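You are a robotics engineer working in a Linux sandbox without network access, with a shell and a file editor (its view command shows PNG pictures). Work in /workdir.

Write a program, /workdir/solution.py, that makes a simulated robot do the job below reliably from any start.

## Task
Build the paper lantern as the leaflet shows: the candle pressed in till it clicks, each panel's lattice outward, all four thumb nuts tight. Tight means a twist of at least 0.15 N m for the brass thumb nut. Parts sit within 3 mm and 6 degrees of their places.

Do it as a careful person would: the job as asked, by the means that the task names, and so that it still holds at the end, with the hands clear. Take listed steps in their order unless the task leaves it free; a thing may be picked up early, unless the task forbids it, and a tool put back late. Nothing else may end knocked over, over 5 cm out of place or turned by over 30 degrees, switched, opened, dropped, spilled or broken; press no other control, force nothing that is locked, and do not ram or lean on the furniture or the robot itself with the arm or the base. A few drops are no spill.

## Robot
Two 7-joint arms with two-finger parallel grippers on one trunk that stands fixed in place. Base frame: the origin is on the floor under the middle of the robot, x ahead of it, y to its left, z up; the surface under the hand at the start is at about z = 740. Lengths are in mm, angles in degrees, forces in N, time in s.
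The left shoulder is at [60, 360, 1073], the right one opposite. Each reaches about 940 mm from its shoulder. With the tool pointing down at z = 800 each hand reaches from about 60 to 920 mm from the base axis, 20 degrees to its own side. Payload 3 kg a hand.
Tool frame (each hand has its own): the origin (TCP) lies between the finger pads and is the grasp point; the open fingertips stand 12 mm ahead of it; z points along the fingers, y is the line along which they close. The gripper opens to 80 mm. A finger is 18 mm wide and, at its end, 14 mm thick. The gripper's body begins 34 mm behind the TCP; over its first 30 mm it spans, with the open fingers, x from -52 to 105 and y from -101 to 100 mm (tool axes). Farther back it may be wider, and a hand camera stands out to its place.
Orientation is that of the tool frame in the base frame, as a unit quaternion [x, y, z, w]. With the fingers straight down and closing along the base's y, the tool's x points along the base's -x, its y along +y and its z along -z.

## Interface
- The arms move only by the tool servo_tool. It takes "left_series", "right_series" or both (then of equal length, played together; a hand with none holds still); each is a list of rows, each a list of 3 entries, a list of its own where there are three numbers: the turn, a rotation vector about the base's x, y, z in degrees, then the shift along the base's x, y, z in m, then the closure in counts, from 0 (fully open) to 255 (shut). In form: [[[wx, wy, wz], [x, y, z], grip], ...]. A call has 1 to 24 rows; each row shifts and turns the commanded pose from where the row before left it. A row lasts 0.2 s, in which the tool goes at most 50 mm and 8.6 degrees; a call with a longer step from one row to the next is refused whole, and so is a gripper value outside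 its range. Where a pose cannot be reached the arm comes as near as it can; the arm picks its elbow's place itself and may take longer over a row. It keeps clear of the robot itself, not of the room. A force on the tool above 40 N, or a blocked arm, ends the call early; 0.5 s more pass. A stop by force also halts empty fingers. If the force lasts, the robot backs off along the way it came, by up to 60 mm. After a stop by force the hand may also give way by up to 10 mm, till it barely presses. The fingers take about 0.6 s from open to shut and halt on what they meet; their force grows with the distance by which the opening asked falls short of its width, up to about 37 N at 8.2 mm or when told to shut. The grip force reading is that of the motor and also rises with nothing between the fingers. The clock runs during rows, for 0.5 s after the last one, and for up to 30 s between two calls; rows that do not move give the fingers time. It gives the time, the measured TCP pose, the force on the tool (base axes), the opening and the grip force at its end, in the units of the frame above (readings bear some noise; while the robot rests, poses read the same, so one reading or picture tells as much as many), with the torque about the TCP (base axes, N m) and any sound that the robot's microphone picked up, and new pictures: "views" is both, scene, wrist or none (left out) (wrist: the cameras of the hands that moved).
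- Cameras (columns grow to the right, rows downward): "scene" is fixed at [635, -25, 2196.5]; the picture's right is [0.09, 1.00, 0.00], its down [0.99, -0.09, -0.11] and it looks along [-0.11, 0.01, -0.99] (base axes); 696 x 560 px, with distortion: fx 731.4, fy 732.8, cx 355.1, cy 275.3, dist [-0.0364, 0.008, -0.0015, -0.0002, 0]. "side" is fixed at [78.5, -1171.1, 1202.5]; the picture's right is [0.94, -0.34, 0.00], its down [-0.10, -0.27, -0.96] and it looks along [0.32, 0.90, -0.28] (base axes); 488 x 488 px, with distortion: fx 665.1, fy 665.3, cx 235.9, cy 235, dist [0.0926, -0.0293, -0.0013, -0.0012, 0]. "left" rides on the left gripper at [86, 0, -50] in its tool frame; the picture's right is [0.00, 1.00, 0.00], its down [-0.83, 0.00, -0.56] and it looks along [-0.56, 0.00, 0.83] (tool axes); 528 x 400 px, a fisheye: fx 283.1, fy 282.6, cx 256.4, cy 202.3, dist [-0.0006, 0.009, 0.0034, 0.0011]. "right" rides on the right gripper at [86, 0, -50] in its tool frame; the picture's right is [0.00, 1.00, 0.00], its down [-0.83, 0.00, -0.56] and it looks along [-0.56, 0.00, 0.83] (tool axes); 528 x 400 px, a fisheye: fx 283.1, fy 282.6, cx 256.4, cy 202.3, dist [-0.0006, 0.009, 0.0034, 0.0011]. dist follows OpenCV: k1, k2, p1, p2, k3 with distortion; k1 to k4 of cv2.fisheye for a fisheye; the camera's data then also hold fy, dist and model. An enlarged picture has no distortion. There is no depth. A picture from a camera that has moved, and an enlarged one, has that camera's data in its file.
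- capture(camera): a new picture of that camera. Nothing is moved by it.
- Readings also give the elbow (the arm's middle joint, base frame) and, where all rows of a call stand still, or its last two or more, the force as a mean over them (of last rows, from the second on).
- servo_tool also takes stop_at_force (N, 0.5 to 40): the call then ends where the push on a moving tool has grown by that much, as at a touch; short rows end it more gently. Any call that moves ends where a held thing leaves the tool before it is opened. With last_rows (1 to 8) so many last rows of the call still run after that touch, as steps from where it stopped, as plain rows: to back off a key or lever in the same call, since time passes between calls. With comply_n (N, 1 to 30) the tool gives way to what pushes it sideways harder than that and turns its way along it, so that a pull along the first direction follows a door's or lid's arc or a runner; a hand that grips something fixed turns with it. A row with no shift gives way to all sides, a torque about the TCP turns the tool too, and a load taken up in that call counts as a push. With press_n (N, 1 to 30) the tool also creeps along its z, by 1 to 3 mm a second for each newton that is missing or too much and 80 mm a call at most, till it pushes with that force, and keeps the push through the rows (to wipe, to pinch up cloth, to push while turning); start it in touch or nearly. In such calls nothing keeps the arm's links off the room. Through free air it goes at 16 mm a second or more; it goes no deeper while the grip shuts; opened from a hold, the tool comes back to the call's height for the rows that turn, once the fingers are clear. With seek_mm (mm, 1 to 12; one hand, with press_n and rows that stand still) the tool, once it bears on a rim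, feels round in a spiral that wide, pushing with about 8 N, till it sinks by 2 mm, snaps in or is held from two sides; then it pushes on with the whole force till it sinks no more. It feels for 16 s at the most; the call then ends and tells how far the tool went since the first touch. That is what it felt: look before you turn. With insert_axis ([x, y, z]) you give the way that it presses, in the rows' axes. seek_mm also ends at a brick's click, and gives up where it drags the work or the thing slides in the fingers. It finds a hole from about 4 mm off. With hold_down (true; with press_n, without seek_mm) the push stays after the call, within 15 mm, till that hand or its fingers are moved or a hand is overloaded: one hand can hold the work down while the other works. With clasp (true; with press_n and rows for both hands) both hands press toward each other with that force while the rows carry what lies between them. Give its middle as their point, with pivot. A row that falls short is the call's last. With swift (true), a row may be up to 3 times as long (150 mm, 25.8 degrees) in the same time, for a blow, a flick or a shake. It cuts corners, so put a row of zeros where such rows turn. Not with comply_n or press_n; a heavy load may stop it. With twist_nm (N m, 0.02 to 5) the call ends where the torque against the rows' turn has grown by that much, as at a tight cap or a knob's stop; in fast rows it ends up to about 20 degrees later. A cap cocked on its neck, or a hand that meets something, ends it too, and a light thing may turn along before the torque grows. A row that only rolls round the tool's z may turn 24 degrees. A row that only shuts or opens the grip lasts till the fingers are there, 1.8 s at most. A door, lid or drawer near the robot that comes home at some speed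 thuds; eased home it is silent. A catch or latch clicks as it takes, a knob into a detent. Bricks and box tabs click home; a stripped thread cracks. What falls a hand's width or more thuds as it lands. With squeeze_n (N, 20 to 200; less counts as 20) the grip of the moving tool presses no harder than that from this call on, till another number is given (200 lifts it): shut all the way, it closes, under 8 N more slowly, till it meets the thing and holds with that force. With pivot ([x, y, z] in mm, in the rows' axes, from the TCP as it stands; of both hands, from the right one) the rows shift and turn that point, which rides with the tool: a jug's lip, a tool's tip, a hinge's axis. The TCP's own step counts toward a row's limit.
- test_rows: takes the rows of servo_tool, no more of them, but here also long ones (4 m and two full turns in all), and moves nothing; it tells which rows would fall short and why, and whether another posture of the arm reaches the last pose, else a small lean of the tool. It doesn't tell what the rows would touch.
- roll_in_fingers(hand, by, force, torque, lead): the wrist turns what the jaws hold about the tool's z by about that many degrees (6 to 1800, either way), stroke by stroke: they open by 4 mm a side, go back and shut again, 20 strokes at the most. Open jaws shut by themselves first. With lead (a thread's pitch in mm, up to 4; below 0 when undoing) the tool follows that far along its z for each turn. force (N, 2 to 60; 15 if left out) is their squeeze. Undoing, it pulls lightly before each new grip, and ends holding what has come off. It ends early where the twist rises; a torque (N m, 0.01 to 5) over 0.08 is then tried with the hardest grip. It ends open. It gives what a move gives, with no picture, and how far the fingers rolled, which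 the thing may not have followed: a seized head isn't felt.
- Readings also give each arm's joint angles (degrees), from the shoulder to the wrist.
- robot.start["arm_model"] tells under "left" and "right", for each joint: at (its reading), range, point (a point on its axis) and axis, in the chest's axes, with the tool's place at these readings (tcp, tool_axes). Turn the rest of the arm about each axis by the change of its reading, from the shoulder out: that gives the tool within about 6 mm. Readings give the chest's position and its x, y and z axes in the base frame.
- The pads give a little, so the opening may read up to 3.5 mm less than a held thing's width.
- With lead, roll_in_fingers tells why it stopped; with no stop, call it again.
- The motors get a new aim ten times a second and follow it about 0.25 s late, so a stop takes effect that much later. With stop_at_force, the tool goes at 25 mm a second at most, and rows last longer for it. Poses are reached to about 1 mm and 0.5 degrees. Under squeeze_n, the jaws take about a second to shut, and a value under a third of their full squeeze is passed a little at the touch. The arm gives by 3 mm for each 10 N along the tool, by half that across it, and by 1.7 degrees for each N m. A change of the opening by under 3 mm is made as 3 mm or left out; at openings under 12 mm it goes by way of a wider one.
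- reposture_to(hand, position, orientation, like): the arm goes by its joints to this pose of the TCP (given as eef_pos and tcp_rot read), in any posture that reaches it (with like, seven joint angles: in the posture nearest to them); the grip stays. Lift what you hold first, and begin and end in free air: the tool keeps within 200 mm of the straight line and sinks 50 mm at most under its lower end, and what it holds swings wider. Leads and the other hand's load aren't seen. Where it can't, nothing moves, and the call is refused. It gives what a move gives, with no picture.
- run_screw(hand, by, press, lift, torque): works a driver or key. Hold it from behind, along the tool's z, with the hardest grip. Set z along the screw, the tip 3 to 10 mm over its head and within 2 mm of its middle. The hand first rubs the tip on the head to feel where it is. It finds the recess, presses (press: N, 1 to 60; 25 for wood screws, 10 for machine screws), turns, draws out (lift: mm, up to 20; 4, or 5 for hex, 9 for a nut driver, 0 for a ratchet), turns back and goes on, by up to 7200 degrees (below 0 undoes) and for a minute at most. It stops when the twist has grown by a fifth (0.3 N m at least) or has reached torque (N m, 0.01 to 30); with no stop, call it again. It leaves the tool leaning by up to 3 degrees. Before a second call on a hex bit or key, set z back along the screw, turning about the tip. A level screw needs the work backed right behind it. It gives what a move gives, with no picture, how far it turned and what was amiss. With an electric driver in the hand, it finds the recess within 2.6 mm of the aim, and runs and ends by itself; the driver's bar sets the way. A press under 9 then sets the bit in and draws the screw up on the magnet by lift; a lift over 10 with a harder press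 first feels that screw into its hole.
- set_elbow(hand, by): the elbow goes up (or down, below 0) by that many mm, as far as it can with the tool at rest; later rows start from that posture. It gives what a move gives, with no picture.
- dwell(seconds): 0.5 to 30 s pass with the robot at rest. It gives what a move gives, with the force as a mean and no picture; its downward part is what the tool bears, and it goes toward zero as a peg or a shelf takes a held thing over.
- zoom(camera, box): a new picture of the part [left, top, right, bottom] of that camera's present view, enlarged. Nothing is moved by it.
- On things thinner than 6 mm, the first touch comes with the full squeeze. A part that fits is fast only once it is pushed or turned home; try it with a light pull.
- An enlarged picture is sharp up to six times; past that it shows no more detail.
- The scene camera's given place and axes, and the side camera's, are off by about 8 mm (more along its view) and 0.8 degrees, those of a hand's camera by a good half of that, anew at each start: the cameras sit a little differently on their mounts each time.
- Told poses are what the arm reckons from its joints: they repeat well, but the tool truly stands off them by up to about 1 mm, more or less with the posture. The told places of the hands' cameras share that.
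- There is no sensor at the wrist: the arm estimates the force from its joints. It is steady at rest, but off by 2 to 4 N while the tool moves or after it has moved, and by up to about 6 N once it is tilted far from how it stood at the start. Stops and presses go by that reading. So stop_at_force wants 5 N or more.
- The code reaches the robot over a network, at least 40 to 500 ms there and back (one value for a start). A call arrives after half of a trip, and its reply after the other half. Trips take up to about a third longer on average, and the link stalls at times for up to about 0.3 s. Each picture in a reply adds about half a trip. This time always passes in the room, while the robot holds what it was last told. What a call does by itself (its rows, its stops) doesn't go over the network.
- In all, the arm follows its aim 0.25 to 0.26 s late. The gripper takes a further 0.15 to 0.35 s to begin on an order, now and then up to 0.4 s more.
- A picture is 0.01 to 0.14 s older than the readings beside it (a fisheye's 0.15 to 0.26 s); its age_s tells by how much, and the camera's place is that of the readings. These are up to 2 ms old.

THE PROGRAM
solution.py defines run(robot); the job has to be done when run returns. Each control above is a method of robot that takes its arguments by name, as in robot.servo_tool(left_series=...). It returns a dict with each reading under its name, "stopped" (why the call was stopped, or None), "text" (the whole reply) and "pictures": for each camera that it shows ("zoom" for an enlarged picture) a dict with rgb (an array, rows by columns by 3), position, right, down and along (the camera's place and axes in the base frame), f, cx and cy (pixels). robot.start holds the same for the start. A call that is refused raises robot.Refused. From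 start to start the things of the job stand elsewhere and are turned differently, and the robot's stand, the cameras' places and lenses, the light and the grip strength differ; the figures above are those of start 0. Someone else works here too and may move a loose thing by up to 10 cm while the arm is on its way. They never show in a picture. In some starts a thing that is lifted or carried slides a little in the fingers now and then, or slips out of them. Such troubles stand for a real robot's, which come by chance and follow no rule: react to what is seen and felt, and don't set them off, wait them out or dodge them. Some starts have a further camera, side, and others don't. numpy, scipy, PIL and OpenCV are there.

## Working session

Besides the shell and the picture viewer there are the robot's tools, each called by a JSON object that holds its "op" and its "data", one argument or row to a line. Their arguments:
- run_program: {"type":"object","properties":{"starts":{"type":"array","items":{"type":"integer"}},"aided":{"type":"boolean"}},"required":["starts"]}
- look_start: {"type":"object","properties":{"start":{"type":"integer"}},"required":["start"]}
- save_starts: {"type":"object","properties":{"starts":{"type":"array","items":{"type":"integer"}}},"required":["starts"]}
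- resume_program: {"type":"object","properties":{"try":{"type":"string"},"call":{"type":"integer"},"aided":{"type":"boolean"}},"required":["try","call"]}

Start 0 reads:
time_s: 0.0
left_eef_pos: [627.2, 243.6, 1050.9]
left_tcp_rot: [0.0, 1.0, 0.0, 0.0]
left_ft_force: [0.0, 0.0, 0.0]
left_ft_torque: [0.0, 0.0, 0.0]
left_opening: 80.0
left_finger_force: 0.0
left_joint angles: [7.5, 6.3, 4.2, 113.6, -0.5, 60.1, 11.9]
left_elbow: [175.0, 339.1, 1378.1]
right_eef_pos: [530.1, -206.4, 1023.7]
right_tcp_rot: [0.003, 1.0, 0.001, 0.0]
right_ft_force: [0.0, 0.0, 0.0]
right_ft_torque: [0.0, 0.0, 0.0]
right_opening: 80.0
right_finger_force: 0.2
right_joint angles: [12.7, -5.8, 5.3, 132.7, 0.8, 53.0, 17.7]
right_elbow: [107.0, -342.1, 1395.9]
chest position: [-0.0, 0.0, 1073.0]
chest axes: [[1.0, -0.0004, 0.0], [0.0004, 1.0, 0.0], [0.0, 0.0, 1.0]]
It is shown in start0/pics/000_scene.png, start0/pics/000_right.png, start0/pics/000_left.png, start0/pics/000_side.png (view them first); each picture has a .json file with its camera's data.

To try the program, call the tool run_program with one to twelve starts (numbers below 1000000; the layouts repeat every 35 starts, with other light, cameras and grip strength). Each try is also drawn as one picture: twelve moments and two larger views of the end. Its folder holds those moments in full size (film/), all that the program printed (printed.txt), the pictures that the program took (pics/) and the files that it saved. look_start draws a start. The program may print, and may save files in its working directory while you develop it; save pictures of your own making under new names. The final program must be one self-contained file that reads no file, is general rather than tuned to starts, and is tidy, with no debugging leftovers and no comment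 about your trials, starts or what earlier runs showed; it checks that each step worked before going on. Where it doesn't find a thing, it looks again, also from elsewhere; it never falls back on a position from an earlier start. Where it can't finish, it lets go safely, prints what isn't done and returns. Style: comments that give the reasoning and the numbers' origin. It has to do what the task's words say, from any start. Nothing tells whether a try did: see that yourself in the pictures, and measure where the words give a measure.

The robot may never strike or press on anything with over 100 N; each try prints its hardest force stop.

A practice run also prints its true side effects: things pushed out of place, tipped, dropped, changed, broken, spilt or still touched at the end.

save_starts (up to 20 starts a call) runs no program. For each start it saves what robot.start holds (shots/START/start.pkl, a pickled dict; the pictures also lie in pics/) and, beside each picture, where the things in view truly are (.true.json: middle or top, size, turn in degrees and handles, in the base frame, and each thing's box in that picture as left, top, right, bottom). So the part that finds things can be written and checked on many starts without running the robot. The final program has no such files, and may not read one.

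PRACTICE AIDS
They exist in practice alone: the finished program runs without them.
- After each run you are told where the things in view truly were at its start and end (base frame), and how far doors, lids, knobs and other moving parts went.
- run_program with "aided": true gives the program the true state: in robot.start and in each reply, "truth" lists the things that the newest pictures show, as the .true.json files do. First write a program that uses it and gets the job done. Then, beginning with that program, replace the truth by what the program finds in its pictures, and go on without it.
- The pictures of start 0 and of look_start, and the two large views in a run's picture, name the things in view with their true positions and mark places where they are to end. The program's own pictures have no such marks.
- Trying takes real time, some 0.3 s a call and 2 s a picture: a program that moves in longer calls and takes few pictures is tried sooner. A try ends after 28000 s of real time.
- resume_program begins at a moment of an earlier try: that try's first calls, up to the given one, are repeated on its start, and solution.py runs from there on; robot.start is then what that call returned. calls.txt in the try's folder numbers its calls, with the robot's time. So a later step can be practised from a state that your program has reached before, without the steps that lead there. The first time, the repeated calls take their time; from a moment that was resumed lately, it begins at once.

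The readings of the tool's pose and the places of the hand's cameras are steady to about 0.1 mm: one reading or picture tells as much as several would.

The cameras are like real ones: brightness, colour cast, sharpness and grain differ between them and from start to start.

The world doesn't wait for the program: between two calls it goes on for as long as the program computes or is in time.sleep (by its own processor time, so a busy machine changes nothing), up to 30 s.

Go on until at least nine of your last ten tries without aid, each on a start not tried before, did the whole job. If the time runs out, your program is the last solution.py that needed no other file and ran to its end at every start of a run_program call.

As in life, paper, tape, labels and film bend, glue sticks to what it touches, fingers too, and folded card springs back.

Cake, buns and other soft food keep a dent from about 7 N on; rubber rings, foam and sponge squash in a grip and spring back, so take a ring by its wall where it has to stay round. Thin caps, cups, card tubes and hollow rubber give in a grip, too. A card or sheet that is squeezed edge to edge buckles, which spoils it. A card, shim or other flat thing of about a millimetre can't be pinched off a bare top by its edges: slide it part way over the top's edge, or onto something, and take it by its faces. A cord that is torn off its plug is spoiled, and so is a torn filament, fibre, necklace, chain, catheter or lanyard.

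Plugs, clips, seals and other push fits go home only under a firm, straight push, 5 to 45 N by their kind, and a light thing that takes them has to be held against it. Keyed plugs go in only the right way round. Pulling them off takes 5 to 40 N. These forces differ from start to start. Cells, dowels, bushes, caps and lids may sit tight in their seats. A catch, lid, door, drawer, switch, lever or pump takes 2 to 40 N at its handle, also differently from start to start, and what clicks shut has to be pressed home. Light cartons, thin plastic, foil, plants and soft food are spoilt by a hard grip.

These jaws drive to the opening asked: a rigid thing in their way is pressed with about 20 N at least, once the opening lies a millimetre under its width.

```bash
cd /workdir; ls -laR . | head -50; cat start0/pics/*.json
```

```text
.:
total 16
drwxr-xr-x  4 agent agent 4096 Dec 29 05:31 .
drwxr-xr-x 22 root  root  4096 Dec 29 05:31 ..
drwxr-xr-x  2 agent agent 4096 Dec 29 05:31 pics
drwxr-xr-x  3 agent agent 4096 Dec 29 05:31 start0

./pics:
total 8
drwxr-xr-x 2 agent agent 4096 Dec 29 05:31 .
drwxr-xr-x 4 agent agent 4096 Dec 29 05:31 ..

./start0:
total 12
drwxr-xr-x 3 agent agent 4096 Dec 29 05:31 .
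drwxr-xr-x 4 agent agent 4096 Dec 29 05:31 ..
drwxr-xr-x 2 agent agent 4096 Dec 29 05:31 pics

./start0/pics:
total 1588
drwxr-xr-x 2 agent agent   4096 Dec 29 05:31 .
drwxr-xr-x 3 agent agent   4096 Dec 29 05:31 ..
-rw-r--r-- 1 agent agent    266 Jan  1  1970 000_left.json
-rw-r--r-- 1 agent agent 331858 Jan  1  1970 000_left.png
-rw-r--r-- 1 agent agent    269 Jan  1  1970 000_right.json
-rw-r--r-- 1 agent agent 335575 Jan  1  1970 000_right.png
-rw-r--r-- 1 agent agent    274 Jan  1  1970 000_scene.json
-rw-r--r-- 1 agent agent 571288 Jan  1  1970 000_scene.png
-rw-r--r-- 1 agent agent    277 Jan  1  1970 000_side.json
-rw-r--r-- 1 agent agent 354526 Jan  1  1970 000_side.png
{"position": [540.6, 244.2, 1101.4], "right": [0.0008, 1.0, 0.0004], "down": [0.8268, -0.0009, 0.5625], "along": [0.5625, -0.0, -0.8268], "f": 283.1, "cx": 256.4, "cy": 202.3, "fy": 282.6, "dist": [-0.0006, 0.009, 0.0034, 0.0011], "model": "fisheye", "age_s": 0.193}{"position": [443.2, -205.8, 1073.5], "right": [0.0043, 1.0, 0.0023], "down": [0.8271, -0.0049, 0.562], "along": [0.5621, -0.0004, -0.8271], "f": 283.1, "cx": 256.4, "cy": 202.3, "fy": 282.6, "dist": [-0.0006, 0.009, 0.0034, 0.0011], "model": "fisheye", "age_s": 0.161}{"position": [635.0, -25.0, 2196.5], "right": [0.0945, 0.9955, 0.0], "down": [0.9898, -0.0939, -0.1072], "along": [-0.1067, 0.0101, -0.9942], "f": 731.4, "cx": 355.1, "cy": 275.3, "fy": 732.8, "dist": [-0.0364, 0.008, -0.0015, -0.0002, 0], "model": "radial", "age_s": 0.029}{"position": [78.5, -1171.1, 1202.5], "right": [0.9417, -0.3366, 0.0], "down": [-0.0952, -0.2664, -0.9592], "along": [0.3228, 0.9032, -0.2829], "f": 665.1, "cx": 235.9, "cy": 235.0, "fy": 665.3, "dist": [0.0926, -0.0293, -0.0013, -0.0012, 0], "model": "radial", "age_s": 0.047}
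```

View /workdir/start0/pics/000_scene.png

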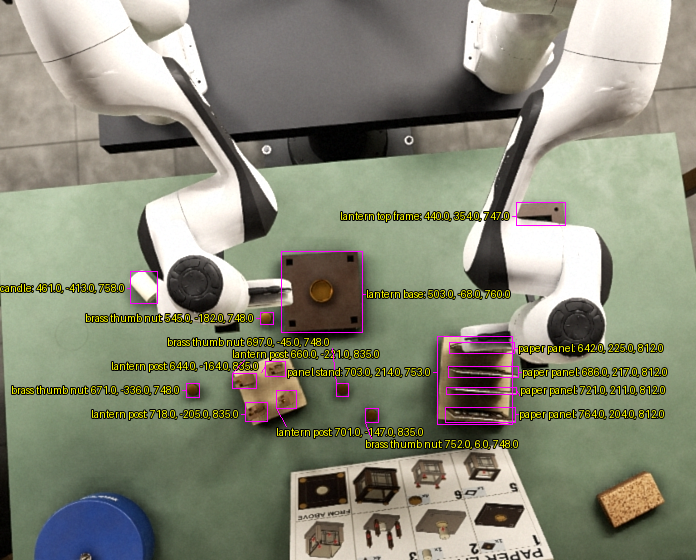

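View /workdir/start0/pics/000_right.png

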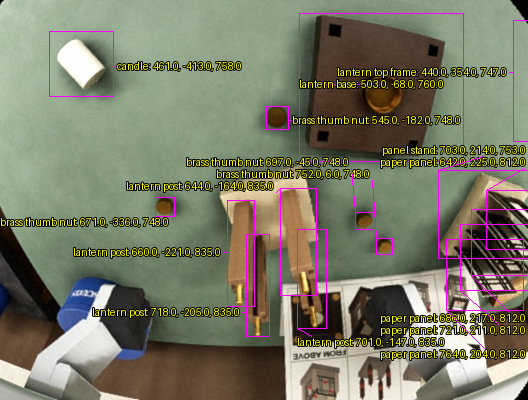

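View /workdir/start0/pics/000_left.png

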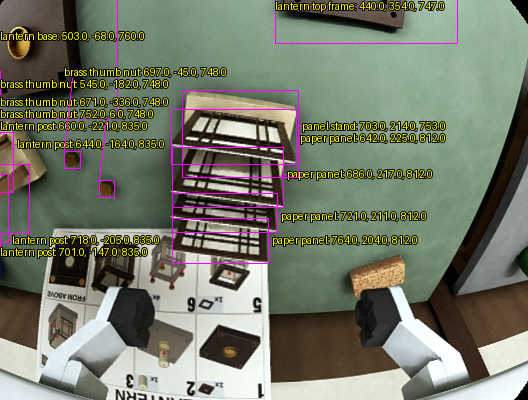

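View /workdir/start0/pics/000_side.png

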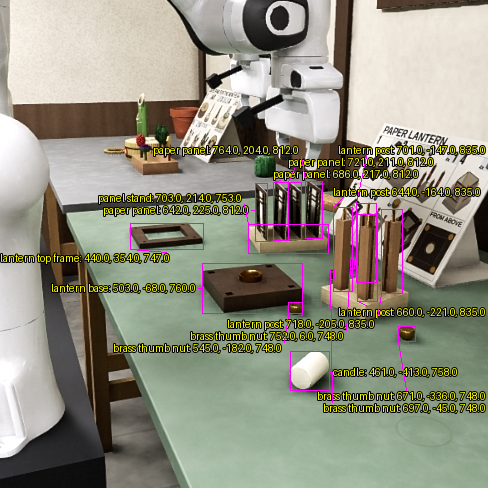

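{"op": "save_starts", "data": {
  "starts": [0,1,2,3,4,5,6,7,8,9,10,11,12,13,14,15,16,17,18,19]
}}

```text
shots/0: start.pkl, pics/000_scene.true.json, pics/000_right.true.json, pics/000_left.true.json, pics/000_side.true.json
shots/1: start.pkl, pics/000_scene.true.json, pics/000_right.true.json, pics/000_left.true.json, pics/000_side.true.json
shots/2: start.pkl, pics/000_scene.true.json, pics/000_right.true.json, pics/000_left.true.json, pics/000_side.true.json
shots/3: start.pkl, pics/000_scene.true.json, pics/000_right.true.json, pics/000_left.true.json, pics/000_side.true.json
shots/4: start.pkl, pics/000_scene.true.json, pics/000_right.true.json, pics/000_left.true.json, pics/000_side.true.json
shots/5: start.pkl, pics/000_scene.true.json, pics/000_right.true.json, pics/000_left.true.json, pics/000_side.true.json
shots/6: start.pkl, pics/000_scene.true.json, pics/000_right.true.json, pics/000_left.true.json, pics/000_side.true.json
shots/7: start.pkl, pics/000_scene.true.json, pics/000_right.true.json, pics/000_left.true.json, pics/000_side.true.json
shots/8: start.pkl, pics/000_scene.true.json, pics/000_right.true.json, pics/000_left.true.json, pics/000_side.true.json
shots/9: start.pkl, pics/000_scene.true.json, pics/000_right.true.json, pics/000_left.true.json, pics/000_side.true.json
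shots/10: start.pkl, pics/000_scene.true.json, pics/000_right.true.json, pics/000_left.true.json, pics/000_side.true.json
shots/11: start.pkl, pics/000_scene.true.json, pics/000_right.true.json, pics/000_left.true.json, pics/000_side.true.json
shots/12: start.pkl, pics/000_scene.true.json, pics/000_right.true.json, pics/000_left.true.json, pics/000_side.true.json
shots/13: start.pkl, pics/000_scene.true.json, pics/000_right.true.json, pics/000_left.true.json, pics/000_side.true.json
shots/14: start.pkl, pics/000_scene.true.json, pics/000_right.true.json, pics/000_left.true.json, pics/000_side.true.json
shots/15: start.pkl, pics/000_scene.true.json, pics/000_right.true.json, pics/000_left.true.json, pics/000_side.true.json
shots/16: start.pkl, pics/000_scene.true.json, pics/000_right.true.json, pics/000_left.true.json, pics/000_side.true.json
shots/17: start.pkl, pics/000_scene.true.json, pics/000_right.true.json, pics/000_left.true.json, pics/000_side.true.json
shots/18: start.pkl, pics/000_scene.true.json, pics/000_right.true.json, pics/000_left.true.json, pics/000_side.true.json
shots/19: start.pkl, pics/000_scene.true.json, pics/000_right.true.json, pics/000_left.true.json, pics/000_side.true.json
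```

```bash
cd /workdir; nproc; free -g; python3 -c "import sys,numpy,scipy,cv2,PIL;print(sys.version,numpy.__version__,scipy.__version__,cv2.__version__,PIL.__version__)"; pip list 2>/dev/null
```

```text
2
               total        used        free      shared  buff/cache   available
Mem:               3           0           3           0           0           3
Swap:              0           0           0
3.13.15 (main, Aug  5 2026, 12:25:43) [GCC 15.3.0] 2.3.5 1.16.1 4.12.0 12.3.0
```

{"op": "save_starts", "data": {
  "starts": [20,21,22,23,24,25,26,27,28,29,30,31,32,33,34,35,36,37,38,39]
}}

```text
shots/20: start.pkl, pics/000_scene.true.json, pics/000_right.true.json, pics/000_left.true.json, pics/000_side.true.json
shots/21: start.pkl, pics/000_scene.true.json, pics/000_right.true.json, pics/000_left.true.json, pics/000_side.true.json
shots/22: start.pkl, pics/000_scene.true.json, pics/000_right.true.json, pics/000_left.true.json, pics/000_side.true.json
shots/23: start.pkl, pics/000_scene.true.json, pics/000_right.true.json, pics/000_left.true.json, pics/000_side.true.json
shots/24: start.pkl, pics/000_scene.true.json, pics/000_right.true.json, pics/000_left.true.json, pics/000_side.true.json
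shots/25: start.pkl, pics/000_scene.true.json, pics/000_right.true.json, pics/000_left.true.json, pics/000_side.true.json
shots/26: start.pkl, pics/000_scene.true.json, pics/000_right.true.json, pics/000_left.true.json, pics/000_side.true.json
shots/27: start.pkl, pics/000_scene.true.json, pics/000_right.true.json, pics/000_left.true.json, pics/000_side.true.json
shots/28: start.pkl, pics/000_scene.true.json, pics/000_right.true.json, pics/000_left.true.json, pics/000_side.true.json
shots/29: start.pkl, pics/000_scene.true.json, pics/000_right.true.json, pics/000_left.true.json, pics/000_side.true.json
shots/30: start.pkl, pics/000_scene.true.json, pics/000_right.true.json, pics/000_left.true.json, pics/000_side.true.json
shots/31: start.pkl, pics/000_scene.true.json, pics/000_right.true.json, pics/000_left.true.json, pics/000_side.true.json
shots/32: start.pkl, pics/000_scene.true.json, pics/000_right.true.json, pics/000_left.true.json, pics/000_side.true.json
shots/33: start.pkl, pics/000_scene.true.json, pics/000_right.true.json, pics/000_left.true.json, pics/000_side.true.json
shots/34: start.pkl, pics/000_scene.true.json, pics/000_right.true.json, pics/000_left.true.json, pics/000_side.true.json
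shots/35: start.pkl, pics/000_scene.true.json, pics/000_right.true.json, pics/000_left.true.json, pics/000_side.true.json
shots/36: start.pkl, pics/000_scene.true.json, pics/000_right.true.json, pics/000_left.true.json, pics/000_side.true.json
shots/37: start.pkl, pics/000_scene.true.json, pics/000_right.true.json, pics/000_left.true.json, pics/000_side.true.json
shots/38: start.pkl, pics/000_scene.true.json, pics/000_right.true.json, pics/000_left.true.json, pics/000_side.true.json
shots/39: start.pkl, pics/000_scene.true.json, pics/000_right.true.json, pics/000_left.true.json, pics/000_side.true.json
```

```bash
cd /workdir; ls -R shots/0; python3 -c "
import json,pickle
for c in ['scene']:
    for t in json.load(open(f'shots/0/pics/000_{c}.true.json')): print(t)
s=pickle.load(open('shots/0/start.pkl','rb'))
for k,v in s.items():
    if k=='pictures':
        for c,p in v.items(): print(c,{a:(b if a!='rgb' else b.shape) for a,b in p.items()})
    else: print(k,':',v)
"
```

```text
shots/0:
pics
start.pkl

shots/0/pics:
000_left.json
000_left.png
000_left.true.json
000_right.json
000_right.png
000_right.true.json
000_scene.json
000_scene.png
000_scene.true.json
000_side.json
000_side.png
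000_side.true.json
time_s
things
stopped : None
text : time_s: 0.0
left_eef_pos: [627.2, 243.6, 1050.9]
left_tcp_rot: [0.0, 1.0, 0.0, 0.0]
left_ft_force: [0.0, 0.0, 0.0]
left_ft_torque: [0.0, 0.0, 0.0]
left_opening: 80.0
left_finger_force: 0.0
left_joint angles: [7.5, 6.3, 4.2, 113.6, -0.5, 60.1, 11.9]
left_elbow: [175.0, 339.1, 1378.1]
right_eef_pos: [530.1, -206.4, 1023.7]
right_tcp_rot: [0.003, 1.0, 0.001, 0.0]
right_ft_force: [0.0, 0.0, 0.0]
right_ft_torque: [0.0, 0.0, 0.0]
right_opening: 80.0
right_finger_force: 0.2
right_joint angles: [12.7, -5.8, 5.3, 132.7, 0.8, 53.0, 17.7]
right_elbow: [107.0, -342.1, 1395.9]
chest position: [-0.0, 0.0, 1073.0]
chest axes: [[1.0, -0.0004, 0.0], [0.0004, 1.0, 0.0], [0.0, 0.0, 1.0]]
time_s : 0.0
left_eef_pos : [627.2, 243.6, 1050.9]
left_tcp_rot : [0.0, 1.0, 0.0, 0.0]
left_ft_force : [0.0, 0.0, 0.0]
left_ft_torque : [0.0, 0.0, 0.0]
left_opening : 80.0
left_finger_force : 0.0
left_joint angles : [7.5, 6.3, 4.2, 113.6, -0.5, 60.1, 11.9]
left_elbow : [175.0, 339.1, 1378.1]
right_eef_pos : [530.1, -206.4, 1023.7]
right_tcp_rot : [0.003, 1.0, 0.001, 0.0]
right_ft_force : [0.0, 0.0, 0.0]
right_ft_torque : [0.0, 0.0, 0.0]
right_opening : 80.0
right_finger_force : 0.2
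right_joint angles : [12.7, -5.8, 5.3, 132.7, 0.8, 53.0, 17.7]
right_elbow : [107.0, -342.1, 1395.9]
chest position : [-0.0, 0.0, 1073.0]
chest axes : [[1.0, -0.0004, 0.0], [0.0004, 1.0, 0.0], [0.0, 0.0, 1.0]]
scene {'position': array([ 635. ,  -25. , 2196.5]), 'right': array([0.0945, 0.9955, 0.    ]), 'down': array([ 0.9898, -0.0939, -0.1072]), 'along': array([-0.1067,  0.0101, -0.9942]), 'f': 731.4, 'cx': 355.1, 'cy': 275.3, 'fy': 732.8, 'dist': array([-0.0364,  0.008 , -0.0015, -0.0002,  0.    ]), 'model': 'radial', 'age_s': 0.029, 'rgb': (560, 696, 3)}
right {'position': array([ 443.2, -205.8, 1073.5]), 'right': array([0.0043, 1.    , 0.0023]), 'down': array([ 0.8271, -0.0049,  0.562 ]), 'along': array([ 5.621e-01, -4.000e-04, -8.271e-01]), 'f': 283.1, 'cx': 256.4, 'cy': 202.3, 'fy': 282.6, 'dist': array([-0.0006,  0.009 ,  0.0034,  0.0011]), 'model': 'fisheye', 'age_s': 0.161, 'rgb': (400, 528, 3)}
left {'position': array([ 540.6,  244.2, 1101.4]), 'right': array([8.e-04, 1.e+00, 4.e-04]), 'down': array([ 0.8268, -0.0009,  0.5625]), 'along': array([ 0.5625, -0.    , -0.8268]), 'f': 283.1, 'cx': 256.4, 'cy': 202.3, 'fy': 282.6, 'dist': array([-0.0006,  0.009 ,  0.0034,  0.0011]), 'model': 'fisheye', 'age_s': 0.193, 'rgb': (400, 528, 3)}
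side {'position': array([   78.5, -1171.1,  1202.5]), 'right': array([ 0.9417, -0.3366,  0.    ]), 'down': array([-0.0952, -0.2664, -0.9592]), 'along': array([ 0.3228,  0.9032, -0.2829]), 'f': 665.1, 'cx': 235.9, 'cy': 235.0, 'fy': 665.3, 'dist': array([ 0.0926, -0.0293, -0.0013, -0.0012,  0.    ]), 'model': 'radial', 'age_s': 0.047, 'rgb': (488, 488, 3)}
arm_model : {'left': {'at': [7.5, 6.34, 4.19, 113.59, -0.53, 60.07, 11.92], 'range': [[-164.0, 164.0], [-99.0, 99.0], [-164.0, 164.0], [6.0, 174.0], [-164.0, 164.0], [-33.0, 179.0], [-209.0, 119.0]], 'point': [[60.0, 360.0, 0.0], [60.0, 360.0, 0.0], [94.6, 355.4, 314.1], [174.9, 338.8, 305.0], [540.9, 262.2, 185.0], [540.9, 262.2, 185.0], [627.1, 244.0, 78.0]], 'axis': [[0.0, 0.0, -1.0], [0.1306, 0.9914, 0.0], [-0.1095, 0.0144, -0.9939], [0.2023, 0.9793, -0.0081], [-0.848, 0.1793, 0.4987], [0.2068, 0.9784, -0.0001], [-0.0002, 0.0002, 1.0]], 'slides': [False, False, False, False, False, False, False], 'tcp': [627.1, 243.9, -22.0], 'tool_axes': [[-1.0, 0.0003, -0.0002], [0.0003, 1.0, -0.0002], [0.0002, -0.0002, -1.0]]}, 'right': {'at': [12.75, -5.8, 5.27, 132.75, 0.78, 53.03, 17.75], 'range': [[-164.0, 164.0], [-99.0, 99.0], [-164.0, 164.0], [6.0, 174.0], [-164.0, 164.0], [-33.0, 179.0], [-209.0, 119.0]], 'point': [[60.0, -360.0, 0.0], [60.0, -360.0, 0.0], [28.9, -367.0, 314.4], [106.9, -341.6, 322.7], [446.4, -233.0, 157.7], [446.4, -233.0, 157.7], [530.2, -206.3, 50.7]], 'axis': [[0.0, 0.0, 1.0], [-0.2206, 0.9754, 0.0], [-0.0986, -0.0223, 0.9949], [-0.3088, 0.9511, -0.0093], [0.7616, 0.2414, -0.6014], [-0.3011, 0.9536, 0.0016], [-0.0004, 0.0015, -1.0]], 'slides': [False, False, False, False, False, False, False], 'tcp': [530.2, -206.2, -49.3], 'tool_axes': [[-1.0, 0.004, 0.0004], [0.004, 1.0, 0.0015], [-0.0004, 0.0015,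 -1.0]]}}
```

```bash
cd /workdir; python3 -c "
import json,pickle
for c in ['scene']:
    d=json.load(open(f'shots/0/pics/000_{c}.true.json'))
    for t in d['things']: print(t)
"
mkdir -p view; python3 -c "
import cv2,numpy as np
for k in range(0,36,6):
    ims=[cv2.imread(f'shots/{i}/pics/000_scene.png') for i in range(k,k+6)]
    print([im.shape for im in ims])
    ims=[cv2.resize(im,(696,560)) for im in ims]
    for i,im in enumerate(ims): cv2.putText(im,str(k+i),(5,30),0,1,(0,0,255),2)
    cv2.imwrite(f'view/scene_{k}.png',np.vstack([np.hstack(ims[:3]),np.hstack(ims[3:])]))
"
```

```text
{'name': 'lantern base', 'centre': [503.0, -68.0, 760.0], 'size': [150.0, 150.0, 41.0], 'yaw': 88.0, 'tilt': 0, 'foot_top_z': [740.0, 781.0], 'box': [281, 251, 362, 332]}
{'name': 'lantern post', 'centre': [644.0, -164.0, 835.0], 'size': [20.0, 20.0, 170.0], 'yaw': 16.0, 'tilt': 0, 'foot_top_z': [750.0, 920.0], 'box': [265, 361, 285, 376]}
{'name': 'paper panel', 'centre': [642.0, 225.0, 812.0], 'size': [109.0, 4.0, 129.0], 'yaw': -100.0, 'tilt': 2, 'foot_top_z': [748.0, 877.0], 'box': [449, 342, 514, 353]}
{'name': 'lantern post', 'centre': [660.0, -221.0, 835.0], 'size': [20.0, 20.0, 170.0], 'yaw': -74.0, 'tilt': 0, 'foot_top_z': [750.0, 920.0], 'box': [232, 373, 256, 388]}
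{'name': 'paper panel', 'centre': [686.0, 217.0, 812.0], 'size': [109.0, 4.0, 129.0], 'yaw': -100.0, 'tilt': 2, 'foot_top_z': [748.0, 877.0], 'box': [448, 366, 518, 377]}
{'name': 'lantern post', 'centre': [718.0, -205.0, 835.0], 'size': [20.0, 20.0, 170.0], 'yaw': 106.0, 'tilt': 0, 'foot_top_z': [750.0, 920.0], 'box': [245, 402, 267, 421]}
{'name': 'paper panel', 'centre': [721.0, 211.0, 812.0], 'size': [109.0, 4.0, 129.0], 'yaw': -100.0, 'tilt': 2, 'foot_top_z': [748.0, 877.0], 'box': [446, 387, 516, 394]}
{'name': 'lantern post', 'centre': [701.0, -147.0, 835.0], 'size': [20.0, 20.0, 170.0], 'yaw': -164.0, 'tilt': 0, 'foot_top_z': [750.0, 920.0], 'box': [276, 390, 296, 408]}
{'name': 'paper panel', 'centre': [764.0, 204.0, 812.0], 'size': [109.0, 4.0, 129.0], 'yaw': -100.0, 'tilt': 2, 'foot_top_z': [748.0, 877.0], 'box': [445, 407, 515, 422]}
{'name': 'lantern top frame', 'centre': [440.0, 354.0, 747.0], 'size': [150.0, 150.0, 14.0], 'yaw': -92.0, 'tilt': 0, 'foot_top_z': [740.0, 754.0], 'box': [516, 202, 565, 225]}
{'name': 'candle', 'centre': [461.0, -413.0, 758.0], 'size': [36.0, 36.0, 55.0], 'yaw': -143.0, 'tilt': 90, 'foot_top_z': [740.0, 776.0], 'box': [130, 271, 157, 303]}
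{'name': 'brass thumb nut', 'centre': [752.0, 6.0, 748.0], 'size': [24.0, 24.0, 17.0], 'yaw': -92.0, 'tilt': 0, 'foot_top_z': [740.0, 757.0], 'box': [365, 408, 378, 422]}
{'name': 'brass thumb nut', 'centre': [545.0, -182.0, 748.0], 'size': [24.0, 24.0, 17.0], 'yaw': -176.0, 'tilt': 0, 'foot_top_z': [740.0, 757.0], 'box': [260, 312, 273, 324]}
{'name': 'brass thumb nut', 'centre': [671.0, -336.0, 748.0], 'size': [24.0, 24.0, 17.0], 'yaw': -168.0, 'tilt': 0, 'foot_top_z': [740.0, 757.0], 'box': [186, 383, 199, 397]}
{'name': 'brass thumb nut', 'centre': [697.0, -45.0, 748.0], 'size': [24.0, 24.0, 17.0], 'yaw': 90.0, 'tilt': 0, 'foot_top_z': [740.0, 757.0], 'box': [336, 383, 348, 396]}
{'name': 'panel stand', 'centre': [703.0, 214.0, 753.0], 'size': [135.0, 160.0, 26.0], 'yaw': -100.0, 'tilt': 0, 'foot_top_z': [740.0, 766.0], 'box': [437, 336, 512, 424]}
[(560, 696, 3), (560, 696, 3), (560, 696, 3), (560, 696, 3), (560, 696, 3), (560, 696, 3)]
[(560, 696, 3), (560, 696, 3), (560, 696, 3), (560, 696, 3), (560, 696, 3), (560, 696, 3)]
[(560, 696, 3), (560, 696, 3), (560, 696, 3), (560, 696, 3), (560, 696, 3), (560, 696, 3)]
[(560, 696, 3), (560, 696, 3), (560, 696, 3), (560, 696, 3), (560, 696, 3), (560, 696, 3)]
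[(560, 696, 3), (560, 696, 3), (560, 696, 3), (560, 696, 3), (560, 696, 3), (560, 696, 3)]
[(560, 696, 3), (560, 696, 3), (560, 696, 3), (560, 696, 3), (560, 696, 3), (560, 696, 3)]
```

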